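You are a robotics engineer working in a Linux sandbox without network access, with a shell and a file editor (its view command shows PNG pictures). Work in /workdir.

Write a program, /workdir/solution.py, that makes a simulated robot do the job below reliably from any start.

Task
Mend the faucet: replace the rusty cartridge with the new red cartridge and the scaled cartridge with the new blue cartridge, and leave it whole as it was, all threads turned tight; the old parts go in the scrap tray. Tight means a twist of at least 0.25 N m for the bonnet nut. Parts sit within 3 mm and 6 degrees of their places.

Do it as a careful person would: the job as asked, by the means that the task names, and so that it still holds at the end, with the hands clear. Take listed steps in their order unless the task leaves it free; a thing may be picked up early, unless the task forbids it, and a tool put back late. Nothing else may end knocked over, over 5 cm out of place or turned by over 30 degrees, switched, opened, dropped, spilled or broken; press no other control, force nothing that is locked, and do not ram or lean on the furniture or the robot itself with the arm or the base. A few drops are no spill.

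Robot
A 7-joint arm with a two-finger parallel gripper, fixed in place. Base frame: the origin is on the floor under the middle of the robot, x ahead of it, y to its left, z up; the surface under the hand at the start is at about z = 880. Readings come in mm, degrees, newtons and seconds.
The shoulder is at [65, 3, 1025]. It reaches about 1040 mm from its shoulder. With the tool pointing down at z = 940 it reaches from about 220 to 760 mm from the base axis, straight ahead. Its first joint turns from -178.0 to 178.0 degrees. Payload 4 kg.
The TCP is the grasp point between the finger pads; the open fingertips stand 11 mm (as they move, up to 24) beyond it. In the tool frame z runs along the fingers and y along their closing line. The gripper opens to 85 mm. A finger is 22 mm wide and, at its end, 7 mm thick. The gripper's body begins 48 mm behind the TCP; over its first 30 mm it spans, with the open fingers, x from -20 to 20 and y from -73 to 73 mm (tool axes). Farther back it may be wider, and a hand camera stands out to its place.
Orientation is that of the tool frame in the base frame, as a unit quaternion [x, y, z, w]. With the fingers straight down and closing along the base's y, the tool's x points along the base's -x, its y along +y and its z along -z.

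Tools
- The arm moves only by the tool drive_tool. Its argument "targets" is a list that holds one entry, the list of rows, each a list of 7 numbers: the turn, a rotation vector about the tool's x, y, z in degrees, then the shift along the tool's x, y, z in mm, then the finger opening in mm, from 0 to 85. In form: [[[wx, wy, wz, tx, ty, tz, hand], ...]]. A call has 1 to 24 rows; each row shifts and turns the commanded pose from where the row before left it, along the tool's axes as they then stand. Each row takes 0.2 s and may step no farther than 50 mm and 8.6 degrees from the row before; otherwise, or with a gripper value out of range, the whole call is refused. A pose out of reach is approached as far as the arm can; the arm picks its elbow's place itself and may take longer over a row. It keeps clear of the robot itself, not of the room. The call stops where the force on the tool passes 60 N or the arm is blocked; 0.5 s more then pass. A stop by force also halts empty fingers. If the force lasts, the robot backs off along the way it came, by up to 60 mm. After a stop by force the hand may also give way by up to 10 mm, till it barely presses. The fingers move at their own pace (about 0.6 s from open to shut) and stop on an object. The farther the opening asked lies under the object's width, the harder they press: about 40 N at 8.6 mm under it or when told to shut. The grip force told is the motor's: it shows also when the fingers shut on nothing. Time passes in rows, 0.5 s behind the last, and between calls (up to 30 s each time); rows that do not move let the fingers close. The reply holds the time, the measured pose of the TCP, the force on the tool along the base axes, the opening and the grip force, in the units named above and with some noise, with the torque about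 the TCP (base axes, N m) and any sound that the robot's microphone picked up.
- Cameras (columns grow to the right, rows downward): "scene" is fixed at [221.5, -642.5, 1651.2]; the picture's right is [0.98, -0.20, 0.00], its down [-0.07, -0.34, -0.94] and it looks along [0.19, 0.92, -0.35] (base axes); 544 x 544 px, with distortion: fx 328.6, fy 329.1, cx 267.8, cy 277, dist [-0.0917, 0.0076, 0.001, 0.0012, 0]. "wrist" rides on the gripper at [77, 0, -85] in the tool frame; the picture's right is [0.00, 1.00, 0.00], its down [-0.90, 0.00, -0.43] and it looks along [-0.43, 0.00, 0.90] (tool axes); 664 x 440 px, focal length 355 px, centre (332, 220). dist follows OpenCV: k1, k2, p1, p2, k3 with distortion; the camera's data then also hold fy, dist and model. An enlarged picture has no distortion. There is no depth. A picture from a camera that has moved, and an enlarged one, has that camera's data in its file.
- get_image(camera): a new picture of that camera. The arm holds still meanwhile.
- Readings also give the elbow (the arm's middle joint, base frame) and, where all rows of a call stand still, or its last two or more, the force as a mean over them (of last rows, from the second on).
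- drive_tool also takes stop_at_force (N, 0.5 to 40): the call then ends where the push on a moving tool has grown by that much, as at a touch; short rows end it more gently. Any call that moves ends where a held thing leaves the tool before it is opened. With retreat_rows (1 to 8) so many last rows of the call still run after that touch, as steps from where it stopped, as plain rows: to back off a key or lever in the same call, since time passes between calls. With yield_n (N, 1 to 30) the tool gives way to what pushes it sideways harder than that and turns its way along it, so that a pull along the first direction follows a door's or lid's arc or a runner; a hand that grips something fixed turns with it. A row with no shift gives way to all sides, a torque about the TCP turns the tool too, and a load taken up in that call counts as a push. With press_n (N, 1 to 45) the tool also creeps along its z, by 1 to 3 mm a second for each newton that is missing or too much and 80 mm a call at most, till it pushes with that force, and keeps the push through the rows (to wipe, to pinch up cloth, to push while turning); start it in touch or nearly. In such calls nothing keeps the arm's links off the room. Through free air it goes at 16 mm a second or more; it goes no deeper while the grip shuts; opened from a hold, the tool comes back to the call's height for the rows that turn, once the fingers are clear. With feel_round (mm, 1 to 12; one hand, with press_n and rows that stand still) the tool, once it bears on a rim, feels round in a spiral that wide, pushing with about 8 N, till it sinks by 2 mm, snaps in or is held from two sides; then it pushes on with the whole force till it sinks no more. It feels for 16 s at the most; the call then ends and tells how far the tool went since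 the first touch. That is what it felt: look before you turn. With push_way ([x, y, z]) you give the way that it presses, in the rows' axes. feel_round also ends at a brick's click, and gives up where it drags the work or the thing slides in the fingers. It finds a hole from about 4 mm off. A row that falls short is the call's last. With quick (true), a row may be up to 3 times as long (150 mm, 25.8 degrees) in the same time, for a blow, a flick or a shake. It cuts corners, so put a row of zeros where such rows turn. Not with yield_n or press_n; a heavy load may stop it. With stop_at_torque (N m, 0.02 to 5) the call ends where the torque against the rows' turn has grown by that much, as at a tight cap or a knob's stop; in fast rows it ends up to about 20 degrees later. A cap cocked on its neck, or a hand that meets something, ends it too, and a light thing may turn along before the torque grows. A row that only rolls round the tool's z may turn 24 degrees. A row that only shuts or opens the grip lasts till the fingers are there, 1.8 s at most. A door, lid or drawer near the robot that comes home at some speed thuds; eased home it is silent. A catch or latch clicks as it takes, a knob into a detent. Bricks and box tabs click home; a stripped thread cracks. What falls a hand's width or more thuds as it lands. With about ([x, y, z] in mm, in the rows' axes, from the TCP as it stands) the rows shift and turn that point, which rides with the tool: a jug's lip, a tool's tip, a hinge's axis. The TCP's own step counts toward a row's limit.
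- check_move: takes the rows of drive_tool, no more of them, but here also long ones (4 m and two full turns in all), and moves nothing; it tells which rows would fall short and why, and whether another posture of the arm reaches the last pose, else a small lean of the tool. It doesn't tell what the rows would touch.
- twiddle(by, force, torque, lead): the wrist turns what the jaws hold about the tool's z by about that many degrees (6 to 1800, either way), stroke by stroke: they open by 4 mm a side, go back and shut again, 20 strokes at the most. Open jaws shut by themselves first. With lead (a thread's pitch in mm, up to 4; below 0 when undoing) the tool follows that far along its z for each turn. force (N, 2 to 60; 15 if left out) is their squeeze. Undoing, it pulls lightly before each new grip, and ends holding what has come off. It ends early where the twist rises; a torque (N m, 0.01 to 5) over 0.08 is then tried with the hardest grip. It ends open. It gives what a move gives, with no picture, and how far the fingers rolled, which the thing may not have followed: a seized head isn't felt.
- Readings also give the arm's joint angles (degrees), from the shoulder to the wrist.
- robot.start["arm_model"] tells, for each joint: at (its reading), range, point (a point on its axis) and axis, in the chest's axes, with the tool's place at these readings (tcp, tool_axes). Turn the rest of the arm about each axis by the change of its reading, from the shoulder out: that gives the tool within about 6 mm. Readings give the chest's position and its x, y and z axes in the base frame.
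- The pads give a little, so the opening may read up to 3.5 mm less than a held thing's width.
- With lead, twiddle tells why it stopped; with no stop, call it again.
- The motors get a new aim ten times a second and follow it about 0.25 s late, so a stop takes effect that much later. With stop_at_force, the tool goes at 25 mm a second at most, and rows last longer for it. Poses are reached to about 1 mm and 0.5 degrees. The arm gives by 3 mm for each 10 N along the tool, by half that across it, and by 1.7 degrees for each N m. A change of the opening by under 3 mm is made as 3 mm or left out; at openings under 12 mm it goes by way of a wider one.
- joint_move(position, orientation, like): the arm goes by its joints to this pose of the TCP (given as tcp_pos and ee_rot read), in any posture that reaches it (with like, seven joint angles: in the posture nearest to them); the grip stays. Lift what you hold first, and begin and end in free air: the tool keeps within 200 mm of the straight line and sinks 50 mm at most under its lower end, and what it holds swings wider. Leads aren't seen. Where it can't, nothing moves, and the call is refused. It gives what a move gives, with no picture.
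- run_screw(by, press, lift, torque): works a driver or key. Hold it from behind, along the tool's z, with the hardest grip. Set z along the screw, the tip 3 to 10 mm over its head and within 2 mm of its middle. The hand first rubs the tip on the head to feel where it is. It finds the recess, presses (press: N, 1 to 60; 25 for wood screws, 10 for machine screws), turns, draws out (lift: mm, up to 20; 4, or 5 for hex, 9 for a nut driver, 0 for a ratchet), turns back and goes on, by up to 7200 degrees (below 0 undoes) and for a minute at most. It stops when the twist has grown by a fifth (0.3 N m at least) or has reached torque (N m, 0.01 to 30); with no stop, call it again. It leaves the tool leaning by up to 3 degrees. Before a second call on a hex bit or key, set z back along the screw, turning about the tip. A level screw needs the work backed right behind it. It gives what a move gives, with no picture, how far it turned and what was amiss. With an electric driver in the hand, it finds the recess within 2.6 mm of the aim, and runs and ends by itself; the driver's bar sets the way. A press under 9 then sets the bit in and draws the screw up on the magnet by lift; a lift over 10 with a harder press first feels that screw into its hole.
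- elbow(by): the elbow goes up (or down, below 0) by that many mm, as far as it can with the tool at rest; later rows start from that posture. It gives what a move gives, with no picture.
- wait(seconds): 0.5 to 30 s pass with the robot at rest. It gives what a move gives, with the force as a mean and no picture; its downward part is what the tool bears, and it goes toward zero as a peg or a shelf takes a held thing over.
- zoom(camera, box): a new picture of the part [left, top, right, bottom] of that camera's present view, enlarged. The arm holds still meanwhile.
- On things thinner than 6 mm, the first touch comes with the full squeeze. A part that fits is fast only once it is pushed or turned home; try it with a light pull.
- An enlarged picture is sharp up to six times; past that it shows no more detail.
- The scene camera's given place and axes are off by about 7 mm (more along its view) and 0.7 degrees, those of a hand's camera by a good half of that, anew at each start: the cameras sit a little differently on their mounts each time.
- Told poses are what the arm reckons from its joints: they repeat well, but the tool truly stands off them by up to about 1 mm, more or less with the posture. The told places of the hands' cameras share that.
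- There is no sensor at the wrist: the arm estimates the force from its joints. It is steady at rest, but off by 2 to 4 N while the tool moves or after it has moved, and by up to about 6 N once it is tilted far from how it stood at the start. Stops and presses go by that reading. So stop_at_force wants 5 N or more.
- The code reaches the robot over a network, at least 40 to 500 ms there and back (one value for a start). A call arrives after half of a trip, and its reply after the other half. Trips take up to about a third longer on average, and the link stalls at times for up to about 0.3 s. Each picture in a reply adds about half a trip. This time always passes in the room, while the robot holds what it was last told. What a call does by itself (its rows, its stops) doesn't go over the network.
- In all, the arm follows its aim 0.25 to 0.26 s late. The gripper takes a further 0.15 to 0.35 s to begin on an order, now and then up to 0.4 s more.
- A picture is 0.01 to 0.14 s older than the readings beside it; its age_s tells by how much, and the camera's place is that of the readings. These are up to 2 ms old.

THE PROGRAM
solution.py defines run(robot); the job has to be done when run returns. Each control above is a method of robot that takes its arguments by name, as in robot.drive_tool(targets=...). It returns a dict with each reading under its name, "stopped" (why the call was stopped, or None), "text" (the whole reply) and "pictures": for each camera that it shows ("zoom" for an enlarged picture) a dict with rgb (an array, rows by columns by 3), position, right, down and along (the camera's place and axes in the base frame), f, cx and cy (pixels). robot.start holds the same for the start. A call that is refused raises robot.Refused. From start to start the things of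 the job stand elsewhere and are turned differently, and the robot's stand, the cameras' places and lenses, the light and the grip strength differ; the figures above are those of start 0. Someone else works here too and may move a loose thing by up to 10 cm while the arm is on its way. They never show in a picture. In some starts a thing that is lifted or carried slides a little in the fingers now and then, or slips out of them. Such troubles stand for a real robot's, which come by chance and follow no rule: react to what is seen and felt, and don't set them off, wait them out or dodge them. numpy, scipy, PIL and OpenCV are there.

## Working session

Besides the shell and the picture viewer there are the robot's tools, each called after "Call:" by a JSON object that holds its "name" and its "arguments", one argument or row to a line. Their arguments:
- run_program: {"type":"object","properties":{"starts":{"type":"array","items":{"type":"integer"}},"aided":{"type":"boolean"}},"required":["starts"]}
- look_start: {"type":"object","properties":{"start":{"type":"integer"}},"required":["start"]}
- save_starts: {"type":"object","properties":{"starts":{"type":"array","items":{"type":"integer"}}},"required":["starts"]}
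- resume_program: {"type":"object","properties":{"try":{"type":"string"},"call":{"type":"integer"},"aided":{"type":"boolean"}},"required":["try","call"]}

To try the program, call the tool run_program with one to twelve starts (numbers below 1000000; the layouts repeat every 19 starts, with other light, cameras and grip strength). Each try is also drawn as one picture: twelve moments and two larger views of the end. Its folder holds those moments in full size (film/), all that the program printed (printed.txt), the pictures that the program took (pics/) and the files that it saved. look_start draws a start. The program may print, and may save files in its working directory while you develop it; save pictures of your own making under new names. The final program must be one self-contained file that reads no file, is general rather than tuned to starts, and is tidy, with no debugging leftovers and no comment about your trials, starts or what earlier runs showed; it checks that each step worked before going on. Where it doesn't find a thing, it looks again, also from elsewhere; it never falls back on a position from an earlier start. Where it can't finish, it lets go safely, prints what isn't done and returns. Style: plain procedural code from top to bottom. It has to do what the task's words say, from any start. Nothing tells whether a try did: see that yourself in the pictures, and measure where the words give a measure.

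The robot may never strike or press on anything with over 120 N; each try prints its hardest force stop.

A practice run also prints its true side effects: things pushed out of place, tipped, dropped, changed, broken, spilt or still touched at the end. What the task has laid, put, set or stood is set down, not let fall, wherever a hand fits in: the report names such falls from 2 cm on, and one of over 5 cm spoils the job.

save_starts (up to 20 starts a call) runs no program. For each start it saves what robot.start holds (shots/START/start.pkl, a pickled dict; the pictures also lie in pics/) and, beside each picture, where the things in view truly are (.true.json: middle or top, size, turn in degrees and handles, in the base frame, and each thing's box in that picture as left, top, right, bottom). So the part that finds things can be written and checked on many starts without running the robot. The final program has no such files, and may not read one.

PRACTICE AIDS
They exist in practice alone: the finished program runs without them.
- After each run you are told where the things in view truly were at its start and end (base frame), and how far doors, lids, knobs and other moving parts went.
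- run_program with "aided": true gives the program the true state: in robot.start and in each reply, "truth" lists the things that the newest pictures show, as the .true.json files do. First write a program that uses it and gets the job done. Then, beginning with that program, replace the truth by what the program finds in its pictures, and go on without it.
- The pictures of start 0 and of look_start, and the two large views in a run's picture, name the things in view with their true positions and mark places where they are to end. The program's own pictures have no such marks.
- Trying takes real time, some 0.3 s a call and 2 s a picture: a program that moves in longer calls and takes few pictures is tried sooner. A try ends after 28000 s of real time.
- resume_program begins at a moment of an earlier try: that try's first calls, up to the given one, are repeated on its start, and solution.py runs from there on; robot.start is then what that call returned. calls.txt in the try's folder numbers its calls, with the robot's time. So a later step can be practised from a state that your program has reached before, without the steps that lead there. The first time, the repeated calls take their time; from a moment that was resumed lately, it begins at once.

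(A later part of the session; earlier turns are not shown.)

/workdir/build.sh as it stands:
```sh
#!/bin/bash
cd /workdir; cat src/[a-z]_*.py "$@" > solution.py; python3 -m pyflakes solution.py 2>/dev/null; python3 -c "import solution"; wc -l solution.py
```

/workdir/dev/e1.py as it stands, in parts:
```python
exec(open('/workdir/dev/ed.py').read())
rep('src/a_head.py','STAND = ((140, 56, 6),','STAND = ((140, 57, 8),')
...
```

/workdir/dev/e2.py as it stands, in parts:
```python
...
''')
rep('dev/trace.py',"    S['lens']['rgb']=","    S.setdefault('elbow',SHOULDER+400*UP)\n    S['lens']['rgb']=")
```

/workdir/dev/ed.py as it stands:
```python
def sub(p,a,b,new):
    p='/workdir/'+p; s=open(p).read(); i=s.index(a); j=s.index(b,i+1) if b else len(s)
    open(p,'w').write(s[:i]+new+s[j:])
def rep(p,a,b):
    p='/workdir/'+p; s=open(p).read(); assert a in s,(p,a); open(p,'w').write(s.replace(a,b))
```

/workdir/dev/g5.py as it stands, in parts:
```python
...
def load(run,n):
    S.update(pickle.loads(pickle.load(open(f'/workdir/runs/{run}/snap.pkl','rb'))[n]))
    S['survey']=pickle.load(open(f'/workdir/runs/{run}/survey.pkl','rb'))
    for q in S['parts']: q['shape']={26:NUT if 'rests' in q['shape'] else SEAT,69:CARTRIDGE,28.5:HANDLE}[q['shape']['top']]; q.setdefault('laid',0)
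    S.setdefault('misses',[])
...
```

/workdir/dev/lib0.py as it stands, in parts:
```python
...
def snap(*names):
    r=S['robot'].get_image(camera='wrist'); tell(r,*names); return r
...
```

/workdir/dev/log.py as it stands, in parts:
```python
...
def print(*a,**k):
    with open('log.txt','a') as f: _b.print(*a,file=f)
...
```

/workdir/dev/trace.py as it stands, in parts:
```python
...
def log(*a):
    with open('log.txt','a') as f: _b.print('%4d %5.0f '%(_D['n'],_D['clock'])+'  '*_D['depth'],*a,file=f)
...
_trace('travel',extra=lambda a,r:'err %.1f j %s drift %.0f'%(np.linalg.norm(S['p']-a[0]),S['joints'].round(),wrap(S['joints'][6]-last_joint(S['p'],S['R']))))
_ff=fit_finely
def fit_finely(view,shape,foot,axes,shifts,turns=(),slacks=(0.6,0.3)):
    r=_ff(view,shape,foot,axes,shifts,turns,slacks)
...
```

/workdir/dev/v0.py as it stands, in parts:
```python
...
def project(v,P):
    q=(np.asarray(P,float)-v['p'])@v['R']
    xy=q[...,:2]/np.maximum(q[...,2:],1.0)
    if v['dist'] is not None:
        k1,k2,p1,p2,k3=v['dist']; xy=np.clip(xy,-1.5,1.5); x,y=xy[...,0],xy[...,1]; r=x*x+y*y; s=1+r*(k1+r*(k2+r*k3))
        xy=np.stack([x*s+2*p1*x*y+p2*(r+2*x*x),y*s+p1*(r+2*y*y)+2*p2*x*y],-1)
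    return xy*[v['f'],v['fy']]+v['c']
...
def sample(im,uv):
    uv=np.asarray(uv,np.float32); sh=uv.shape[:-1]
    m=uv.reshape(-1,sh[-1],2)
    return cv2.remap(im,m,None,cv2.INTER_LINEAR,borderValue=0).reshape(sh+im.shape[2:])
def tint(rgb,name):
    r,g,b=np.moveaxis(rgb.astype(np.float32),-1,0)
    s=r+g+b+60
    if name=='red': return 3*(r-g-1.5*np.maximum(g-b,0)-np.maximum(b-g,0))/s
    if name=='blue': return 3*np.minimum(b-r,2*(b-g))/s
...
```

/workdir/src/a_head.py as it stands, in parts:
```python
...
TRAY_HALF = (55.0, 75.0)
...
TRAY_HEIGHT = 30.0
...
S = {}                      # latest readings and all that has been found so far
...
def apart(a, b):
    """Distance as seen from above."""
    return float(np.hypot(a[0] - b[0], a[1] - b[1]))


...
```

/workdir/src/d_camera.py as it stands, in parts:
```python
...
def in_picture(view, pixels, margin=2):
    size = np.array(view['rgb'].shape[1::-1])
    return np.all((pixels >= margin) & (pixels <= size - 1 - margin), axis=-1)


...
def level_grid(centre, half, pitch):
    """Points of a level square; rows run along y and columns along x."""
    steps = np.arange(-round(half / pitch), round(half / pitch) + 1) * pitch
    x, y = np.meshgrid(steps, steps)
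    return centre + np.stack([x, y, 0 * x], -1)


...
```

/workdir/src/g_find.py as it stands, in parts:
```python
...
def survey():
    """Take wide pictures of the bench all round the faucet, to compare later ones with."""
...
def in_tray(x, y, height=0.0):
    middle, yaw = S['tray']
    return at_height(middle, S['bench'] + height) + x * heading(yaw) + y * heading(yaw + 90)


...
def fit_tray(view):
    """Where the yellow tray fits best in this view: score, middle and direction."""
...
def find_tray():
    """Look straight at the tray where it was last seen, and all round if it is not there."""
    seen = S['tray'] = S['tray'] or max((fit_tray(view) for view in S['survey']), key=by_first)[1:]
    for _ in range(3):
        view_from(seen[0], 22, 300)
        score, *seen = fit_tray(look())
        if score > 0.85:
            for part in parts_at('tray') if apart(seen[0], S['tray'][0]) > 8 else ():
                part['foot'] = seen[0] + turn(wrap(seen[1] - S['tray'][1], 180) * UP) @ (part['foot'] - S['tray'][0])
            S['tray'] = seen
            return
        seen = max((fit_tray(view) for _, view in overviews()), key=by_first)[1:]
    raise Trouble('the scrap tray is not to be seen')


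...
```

```bash
cd /workdir && cat dev/g5.py | head -30; cat > dev/t1.py <<'E'
import sys,glob,pickle
sys.path.insert(0,'/workdir')
exec(''.join(open(f).read() for f in sorted(glob.glob('/workdir/src/[a-z]_*.py'))))
tiles=[]
for run in sorted(glob.glob('/workdir/runs/0[34]*/survey.pkl')):
    run=run[:-11]
    V=pickle.load(open(run+'/survey.pkl','rb'))
    if not V or 'rgb' not in V[0]: continue
    try: sn=pickle.load(open(run+'/snap.pkl','rb'))
    except Exception: continue
    st=None
    for n in sorted(sn):
        if n>50:
            T=pickle.loads(sn[n])
            if T.get('tray'): st=T; break
    if not st: continue
    S.update(st)
    x,y,_=level_grid(np.zeros(3),120,5).reshape(-1,3).T
    beyond=np.maximum(abs(x)-55,abs(y)-75)
    best=max(V,key=lambda v:fit_tray(v)[0])
    px=project(best,in_tray(x[:,None],y[:,None],15)); rgb=sample(best['rgb'],px); ok=in_picture(best,px)
    t=tint(rgb,'yellow')
    fl=max([f[0] for f in map(fit_tray,V) if apart(f[1],S['tray'][0])>100],default=0)
    print(run[14:],'score %.2f false %.2f'%(fit_tray(best)[0],fl),'in',np.percentile(t[ok&(beyond<-12)],[10,50,90]).round(2),np.median(rgb[ok&(beyond<-12)],0),'out',np.percentile(t[ok&(beyond>16)],[50,90]).round(2),np.median(rgb[ok&(beyond>16)],0))
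    if run.endswith('045_start71'): cv2.imwrite('/workdir/v/z.png',np.hstack([best['rgb'][...,::-1],cv2.cvtColor(np.clip(tint(best['rgb'],'yellow')*255,0,255).astype(np.uint8),cv2.COLOR_GRAY2BGR)]))
E
python3 dev/t1.py
```

```text
exec(open('/workdir/dev/env.py').read())
import time
def load(run,n):
    S.update(pickle.loads(pickle.load(open(f'/workdir/runs/{run}/snap.pkl','rb'))[n]))
    S['survey']=pickle.load(open(f'/workdir/runs/{run}/survey.pkl','rb'))
    for q in S['parts']: q['shape']={26:NUT if 'rests' in q['shape'] else SEAT,69:CARTRIDGE,28.5:HANDLE}[q['shape']['top']]; q.setdefault('laid',0)
    S.setdefault('misses',[])
if __name__=='__main__':
  ims=[]
  for run,n0,n in (('030_start14',100,251),('030_start10',100,257)):
    load(run,n0); t=time.time(); map_clutter(); print('map',time.time()-t)
    ims.append(cv2.resize(cv2.applyColorMap((S['clutter'][1]*3.5).astype(np.uint8),cv2.COLORMAP_VIRIDIS)[::-1,:,::-1],None,fx=3,fy=3))
    load(run,n)
    goals=[(on_faucet(a,-120),s) for a in (-80,-70,-60) for s in range(0,360,15)]
    for q in S['parts']:
        if q['place'] in('astray','bench') or q['name']=='cold handle':
            t=time.time(); g=best_grasp(q,'bench',goals); print(q['name'],q['place'],'%.1fs'%(time.time()-t),g and (g['p'],g['R'][:,2],g['width'],g['open'],g['lay']))
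  sheet(ims,2)
030_start10 score 1.43 false 0.25 in [0.56 0.62 0.66] [230. 177.  66.] out [0.03 0.05] [192.  189.  181.5]
030_start14 score 1.36 false 0.24 in [0.58 0.63 0.69] [254. 202.  75.] out [0.03 0.09] [194. 188. 175.]
031_start10 score 1.43 false 0.25 in [0.57 0.63 0.68] [253. 201.  76.] out [0.02 0.05] [217. 212. 207.]
031_start14 score 1.36 false 0.24 in [0.57 0.62 0.67] [231. 178.  65.] out [0.04 0.08] [172. 168. 155.]
032_start0 score 1.40 false 0.24 in [0.58 0.63 0.66] [171. 130.  45.] out [0.06 0.1 ] [152. 147. 138.]
032_start11 score 1.43 false 0.23 in [0.59 0.63 0.67] [212. 156.  54.] out [0.08 0.12] [153. 143. 128.]
032_start12 score 1.45 false 0.24 in [0.59 0.63 0.67] [217. 158.  54.] out [0.08 0.12] [168. 154. 137.]
032_start13 score 1.39 false 0.25 in [0.6  0.64 0.69] [238. 180.  63.] out [0.07 0.1 ] [191. 183. 170.]
032_start16 score 1.40 false 0.23 in [0.59 0.64 0.67] [235. 173.  60.] out [0.07 0.09] [192.  179.5 164. ]
032_start17 score 1.40 false 0.22 in [0.59 0.63 0.67] [206. 154.  54.] out [0.05 0.08] [160.  152.5 141. ]
032_start18 score 1.26 false 0.25 in [0.55 0.61 0.65] [179. 132.  46.] out [0.03 0.09] [219.5 207.  187. ]
032_start9 score 1.30 false 0.23 in [0.56 0.59 0.61] [251. 200.  85.] out [0.01 0.06] [194. 195. 198.]
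033_start11 score 1.43 false 0.23 in [0.59 0.63 0.67] [212. 156.  54.] out [0.08 0.12] [153. 143. 128.]
034_start0 score 1.40 false 0.23 in [0.58 0.62 0.66] [165. 126.  43.] out [0.06 0.1 ] [146. 142. 133.]
034_start11 score 1.43 false 0.23 in [0.59 0.63 0.67] [213. 157.  54.] out [0.08 0.12] [153. 144. 129.]
034_start13 score 1.40 false 0.25 in [0.6  0.64 0.69] [243. 185.  64.] out [0.07 0.1 ] [196.5 189.  173.5]
034_start16 score 1.40 false 0.24 in [0.59 0.64 0.67] [220. 162.  55.] out [0.07 0.09] [180. 168. 153.]
034_start17 score 1.41 false 0.22 in [0.59 0.63 0.67] [193. 145.  50.] out [0.05 0.08] [150. 142. 131.]
034_start18 score 1.27 false 0.25 in [0.55 0.61 0.66] [180. 132.  46.] out [0.03 0.09] [220. 207. 188.]
034_start9 score 1.32 false 0.23 in [0.55 0.6  0.62] [255. 212.  90.] out [0.01 0.06] [203.5 205.  206. ]
035_start1 score 1.38 false 0.25 in [0.59 0.63 0.68] [208. 155.  54.] out [0.06 0.08] [149. 140. 128.]
035_start18 score 1.27 false 0.25 in [0.55 0.61 0.66] [198. 146.  51.] out [0.01 0.09] [242.5 227.  205.5]
035_start2 score 1.40 false 0.23 in [0.59 0.63 0.66] [207. 148.  50.] out [0.09 0.12] [169. 152. 133.]
035_start3 score 1.40 false 0.26 in [0.61 0.65 0.68] [213. 155.  51.] out [0.09 0.11] [174. 162. 147.]
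036_start18 score 1.26 false 0.25 in [0.55 0.61 0.66] [197. 145.  51.] out [0.01 0.09] [241.5 226.5 205. ]
036_start4 score 1.41 false 0.25 in [0.56 0.62 0.66] [212. 158.  57.] out [0.04 0.08] [160. 152. 143.]
036_start5 score 1.38 false 0.25 in [0.55 0.59 0.63] [188. 146.  57.] out [0.   0.02] [156. 155. 154.]
036_start6 score 1.34 false 0.25 in [0.57 0.61 0.64] [197. 151.  56.] out [0.02 0.04] [150. 145. 142.]
036_start7 score 1.43 false 0.23 in [0.57 0.63 0.66] [183. 130.  43.] out [0.12 0.14] [137. 122. 102.]
037_start11 score 1.43 false 0.23 in [0.59 0.64 0.67] [228. 168.  59.] out [0.08 0.12] [165.5 155.  138.5]
037_start18 score 1.27 false 0.25 in [0.55 0.61 0.66] [197. 145.  51.] out [0.01 0.09] [241.  226.5 205. ]
037_start20 score 1.44 false 0.25 in [0.59 0.63 0.67] [206. 151.  51.] out [0.09 0.11] [159. 149. 134.]
037_start21 score 1.38 false 0.23 in [0.57 0.61 0.65] [195. 140.  49.] out [0.05 0.08] [147. 134. 124.]
037_start22 score 1.38 false 0.26 in [0.59 0.63 0.67] [203. 150.  52.] out [0.07 0.1 ] [167. 158. 146.]
037_start23 score 1.41 false 0.25 in [0.57 0.63 0.67] [205. 150.  51.] out [0.08 0.1 ] [163. 153. 138.]
037_start24 score 1.34 false 0.25 in [0.55 0.59 0.63] [156. 124.  46.] out [-0.02  0.  ] [119.5 123.  126. ]
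037_start25 score 1.35 false 0.25 in [0.57 0.61 0.64] [181. 131.  46.] out [0.05 0.07] [149. 137. 130.]
037_start26 score 1.38 false 0.23 in [0.52 0.59 0.63] [163. 122.  45.] out [0.04 0.06] [120. 113. 107.]
037_start27 score 1.40 false 0.26 in [0.6  0.65 0.69] [186. 137.  44.] out [0.08 0.11] [163. 155. 141.]
037_start29 score 1.42 false 0.25 in [0.6  0.64 0.69] [197. 144.  47.] out [0.08 0.11] [170. 159. 143.]
037_start33 score 1.37 false 0.23 in [0.59 0.63 0.68] [222. 167.  58.] out [0.07 0.11] [163. 154. 139.]
038_start26 score 1.38 false 0.23 in [0.52 0.59 0.63] [163. 122.  45.] out [0.04 0.06] [120. 113. 107.]
039_start24 score 1.34 false 0.25 in [0.55 0.59 0.63] [156. 123.  46.] out [-0.02  0.  ] [118. 121. 124.]
040_start24 score 1.34 false 0.25 in [0.55 0.59 0.63] [156. 123.  46.] out [-0.02  0.  ] [118. 121. 124.]
041_start24 score 1.34 false 0.25 in [0.55 0.59 0.63] [156. 123.  46.] out [-0.02  0.  ] [118. 121. 124.]
042_start24 score 1.34 false 0.25 in [0.55 0.59 0.63] [156. 123.  46.] out [-0.02  0.  ] [118. 121. 124.]
043_start24 score 1.34 false 0.25 in [0.55 0.59 0.63] [156. 123.  46.] out [-0.02  0.  ] [118. 121. 124.]
044_start10 score 1.44 false 0.25 in [0.57 0.62 0.69] [253. 197.  74.] out [0.02 0.06] [212. 208. 202.]
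044_start12 score 1.45 false 0.25 in [0.59 0.63 0.67] [216. 157.  53.] out [0.08 0.11] [169. 155. 138.]
044_start14 score 1.35 false 0.23 in [0.57 0.63 0.69] [253. 201.  75.] out [0.03 0.09] [194. 188. 175.]
044_start15 score 1.35 false 0.25 in [0.57 0.61 0.66] [182. 147.  55.] out [-0.02  0.04] [137. 140. 136.]
044_start19 score 1.41 false 0.26 in [0.59 0.63 0.67] [201. 149.  51.] out [0.07 0.1 ] [177.  169.  156.5]
044_start24 score 1.35 false 0.25 in [0.56 0.59 0.63] [176. 140.  54.] out [-0.02  0.  ] [134. 139. 141.]
044_start26 score 1.39 false 0.25 in [0.53 0.59 0.63] [179. 134.  50.] out [0.04 0.05] [133. 125. 118.]
044_start8 score 1.39 false 0.25 in [0.58 0.63 0.67] [167. 117.  36.] out [0.09 0.11] [150. 136. 122.]
045_start60 score 1.39 false 0.25 in [0.53 0.58 0.62] [189. 139.  53.] out [0.11 0.13] [134.  121.  103.5]
045_start61 score 1.42 false 0.25 in [0.57 0.63 0.67] [172. 127.  43.] out [0.08 0.11] [135. 128. 115.]
045_start62 score 1.37 false 0.25 in [0.62 0.65 0.68] [253. 182.  61.] out [0.09 0.11] [194. 177. 160.]
045_start63 score 1.36 false 0.25 in [0.62 0.65 0.69] [241. 167.  53.] out [0.12 0.14] [192. 169. 146.]
045_start64 score 1.37 false 0.24 in [0.53 0.59 0.63] [193. 146.  56.] out [0.04 0.07] [140. 132. 124.]
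045_start65 score 1.40 false 0.25 in [0.59 0.63 0.67] [222. 162.  56.] out [0.07 0.08] [199. 187. 173.]
045_start66 score 1.31 false 0.23 in [0.56 0.59 0.62] [215. 161.  63.] out [0.04 0.07] [154. 147. 143.]
045_start67 score 1.44 false 0.26 in [0.61 0.66 0.7 ] [241. 176.  58.] out [0.09 0.13] [208. 195. 175.]
045_start68 score 1.44 false 0.23 in [0.6  0.65 0.69] [215. 155.  50.] out [0.11 0.15] [160. 145. 123.]
045_start69 score 1.42 false 0.23 in [0.58 0.63 0.66] [205. 156.  55.] out [0.06 0.09] [157. 151. 137.]
045_start70 score 1.39 false 0.25 in [0.59 0.63 0.67] [222. 156.  52.] out [0.09 0.13] [180. 161. 142.]
045_start71 score 1.35 false 0.23 in [0.55 0.6  0.64] [229. 171.  64.] out [0.03 0.07] [168.5 158.  151. ]
```

View /workdir/runs/045_start71/film.png

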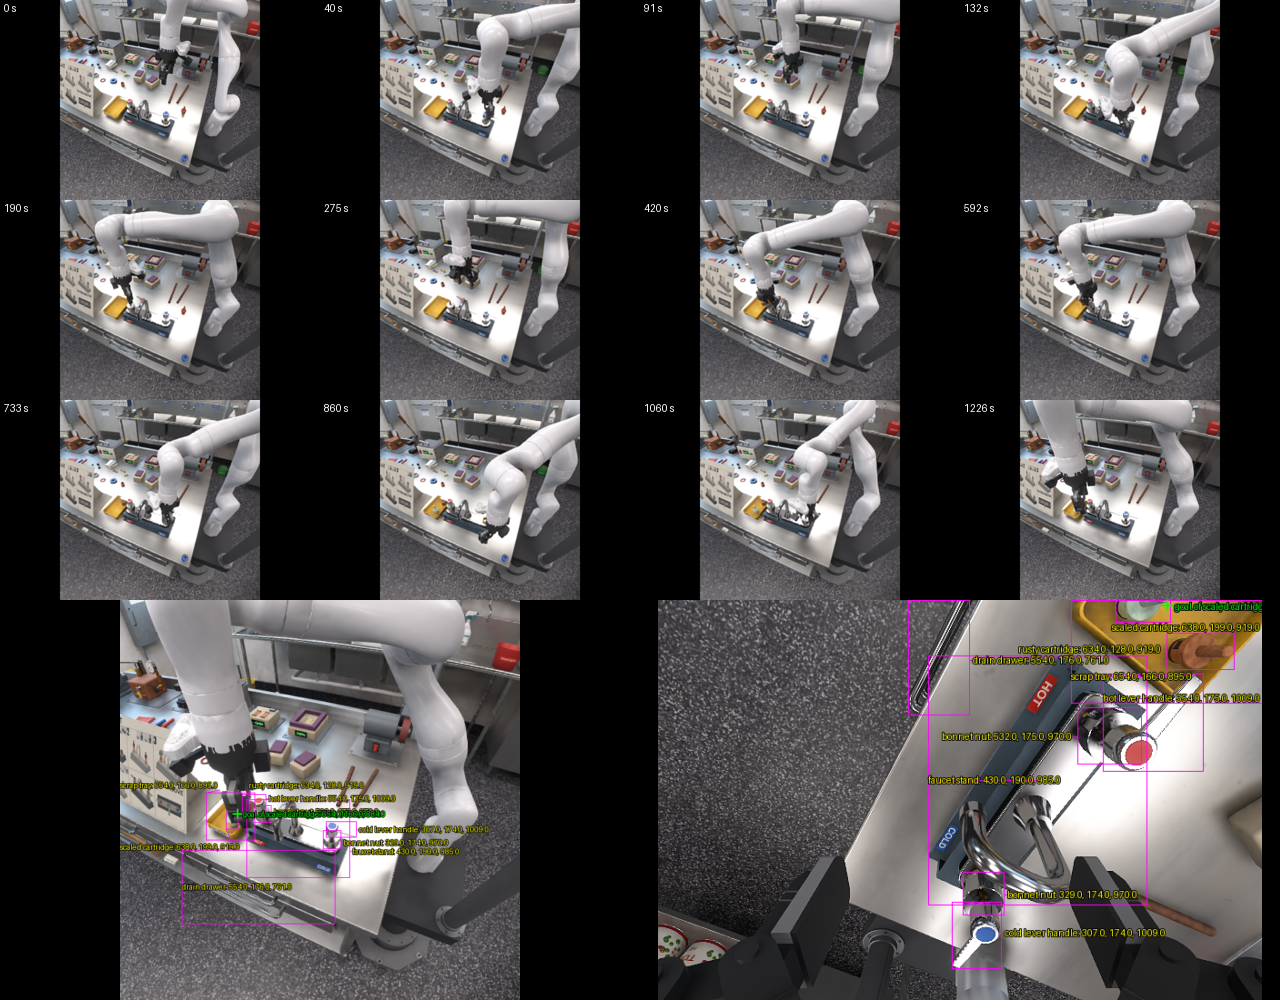

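```bash
cd /workdir && grep -E "fit_tray" runs/045_start71/log.txt | sed -E 's/ +/ /g' | cut -c1-100 | head -12; for r in runs/045_*; do echo -n "${r#runs/045_}: "; grep -E "^ *[0-9]+ +[0-9]+ +fit_tray" $r/log.txt | tail -n +7 | head -4 | sed -E 's/.*-> \(([0-9.]{4}).*/\1/' | tr '\n' ' '; grep -E "END" $r/log.txt; done
```

```text
 71 103 fit_tray {} -> (1.3456165 [653.85 163.08 879.95] 0) 
 71 103 fit_tray {} -> (1.2403696 [653.85 167.08 879.95] 177) 
 71 103 fit_tray {} -> (0.21323659 [ 477.85 -276.92 879.95] 111) 
 71 103 fit_tray {} -> (0.23136123 [ 357.85 -272.92 879.95] 129) 
 71 103 fit_tray {} -> (0.21934275 [-14.15 447.08 879.95] 129) 
 71 103 fit_tray {} -> (0.4482006 [653.85 167.08 879.95] 0) 
 74 107 fit_tray {} -> (1.4031218 [653.85 163.08 879.95] 177) 
 221 314 fit_tray {} -> (1.3993843 [653.85 163.08 879.95] 177) 
 565 814 fit_tray {} -> (1.1968603 [653.98 162.64 879.95] 177) 
 801 1155 fit_tray {} -> (0.7930718 [653.98 166.64 879.95] 177) 
 804 1160 fit_tray {} -> (0.9810073 [653.98 166.64 879.95] 177) 
 807 1163 fit_tray {} -> (0.71803343 [653.98 166.64 879.95] 177) 
start60: 1.42 1.41 1.24 1.08  796  1224  END cpu 36
start61: 1.40 1.37 1.27 1.12  856  1273  END cpu 33
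start62: 1.42 1.43 1.28 1.16 1012  1572  END cpu 59
start63: 1.42 1.43 1.32 1.17  816  1169  END cpu 28
start64: 1.38 1.38 1.20 0.84  820  1195  END cpu 35
start65: 1.38 1.40 1.21 1.04  839  1282  END cpu 37
start66: 1.22 1.36 0.87 0.99  837  1367  END cpu 41
start67: 1.42 1.42 1.28 1.12  843  1330  END cpu 37
start68: 1.42 1.44 1.29 1.14  807  1158  END cpu 32
start69: 1.33 1.43 1.00 1.09  817  1245  END cpu 33
start70: 1.38 1.40 1.30 1.11  850  1512  END cpu 41
start71: 1.40 1.39 1.19 0.79  856  1226  END cpu 35
```

```bash
cd /workdir && sed -i 's/        if score > 0.85:/        if score > 0.5:/' src/g_find.py && python3 - <<'E'
exec(open('dev/ed.py').read())
rep('dev/trace.py','''_ff=fit_finely
''','''_thm=tray_has_moved
def tray_has_moved(view):
    x, y, _ = level_grid(np.zeros(3), 120, 5).reshape(-1, 3).T
    beyond = np.maximum(np.abs(x) - TRAY_HALF[0], np.abs(y) - TRAY_HALF[1])
    pixels = project(view, in_tray(x[:, None], y[:, None], TRAY_HEIGHT / 2))
    rgb = sample(view['rgb'], pixels)
    yellow, telling = tint(rgb, 'yellow') > 0.4, in_picture(view, pixels) & (rgb.max(-1) > 100)
    log('traycheck yellow',np.sum(yellow&telling),'out',np.sum(yellow&telling&(beyond>16)),'gaps',np.sum(~yellow&telling&(beyond<-12)))
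    return _thm(view)
_ff=fit_finely
''')
E
./build.sh dev/trace.py; cp -r src old/src_046
```

```text
1870 solution.py
```

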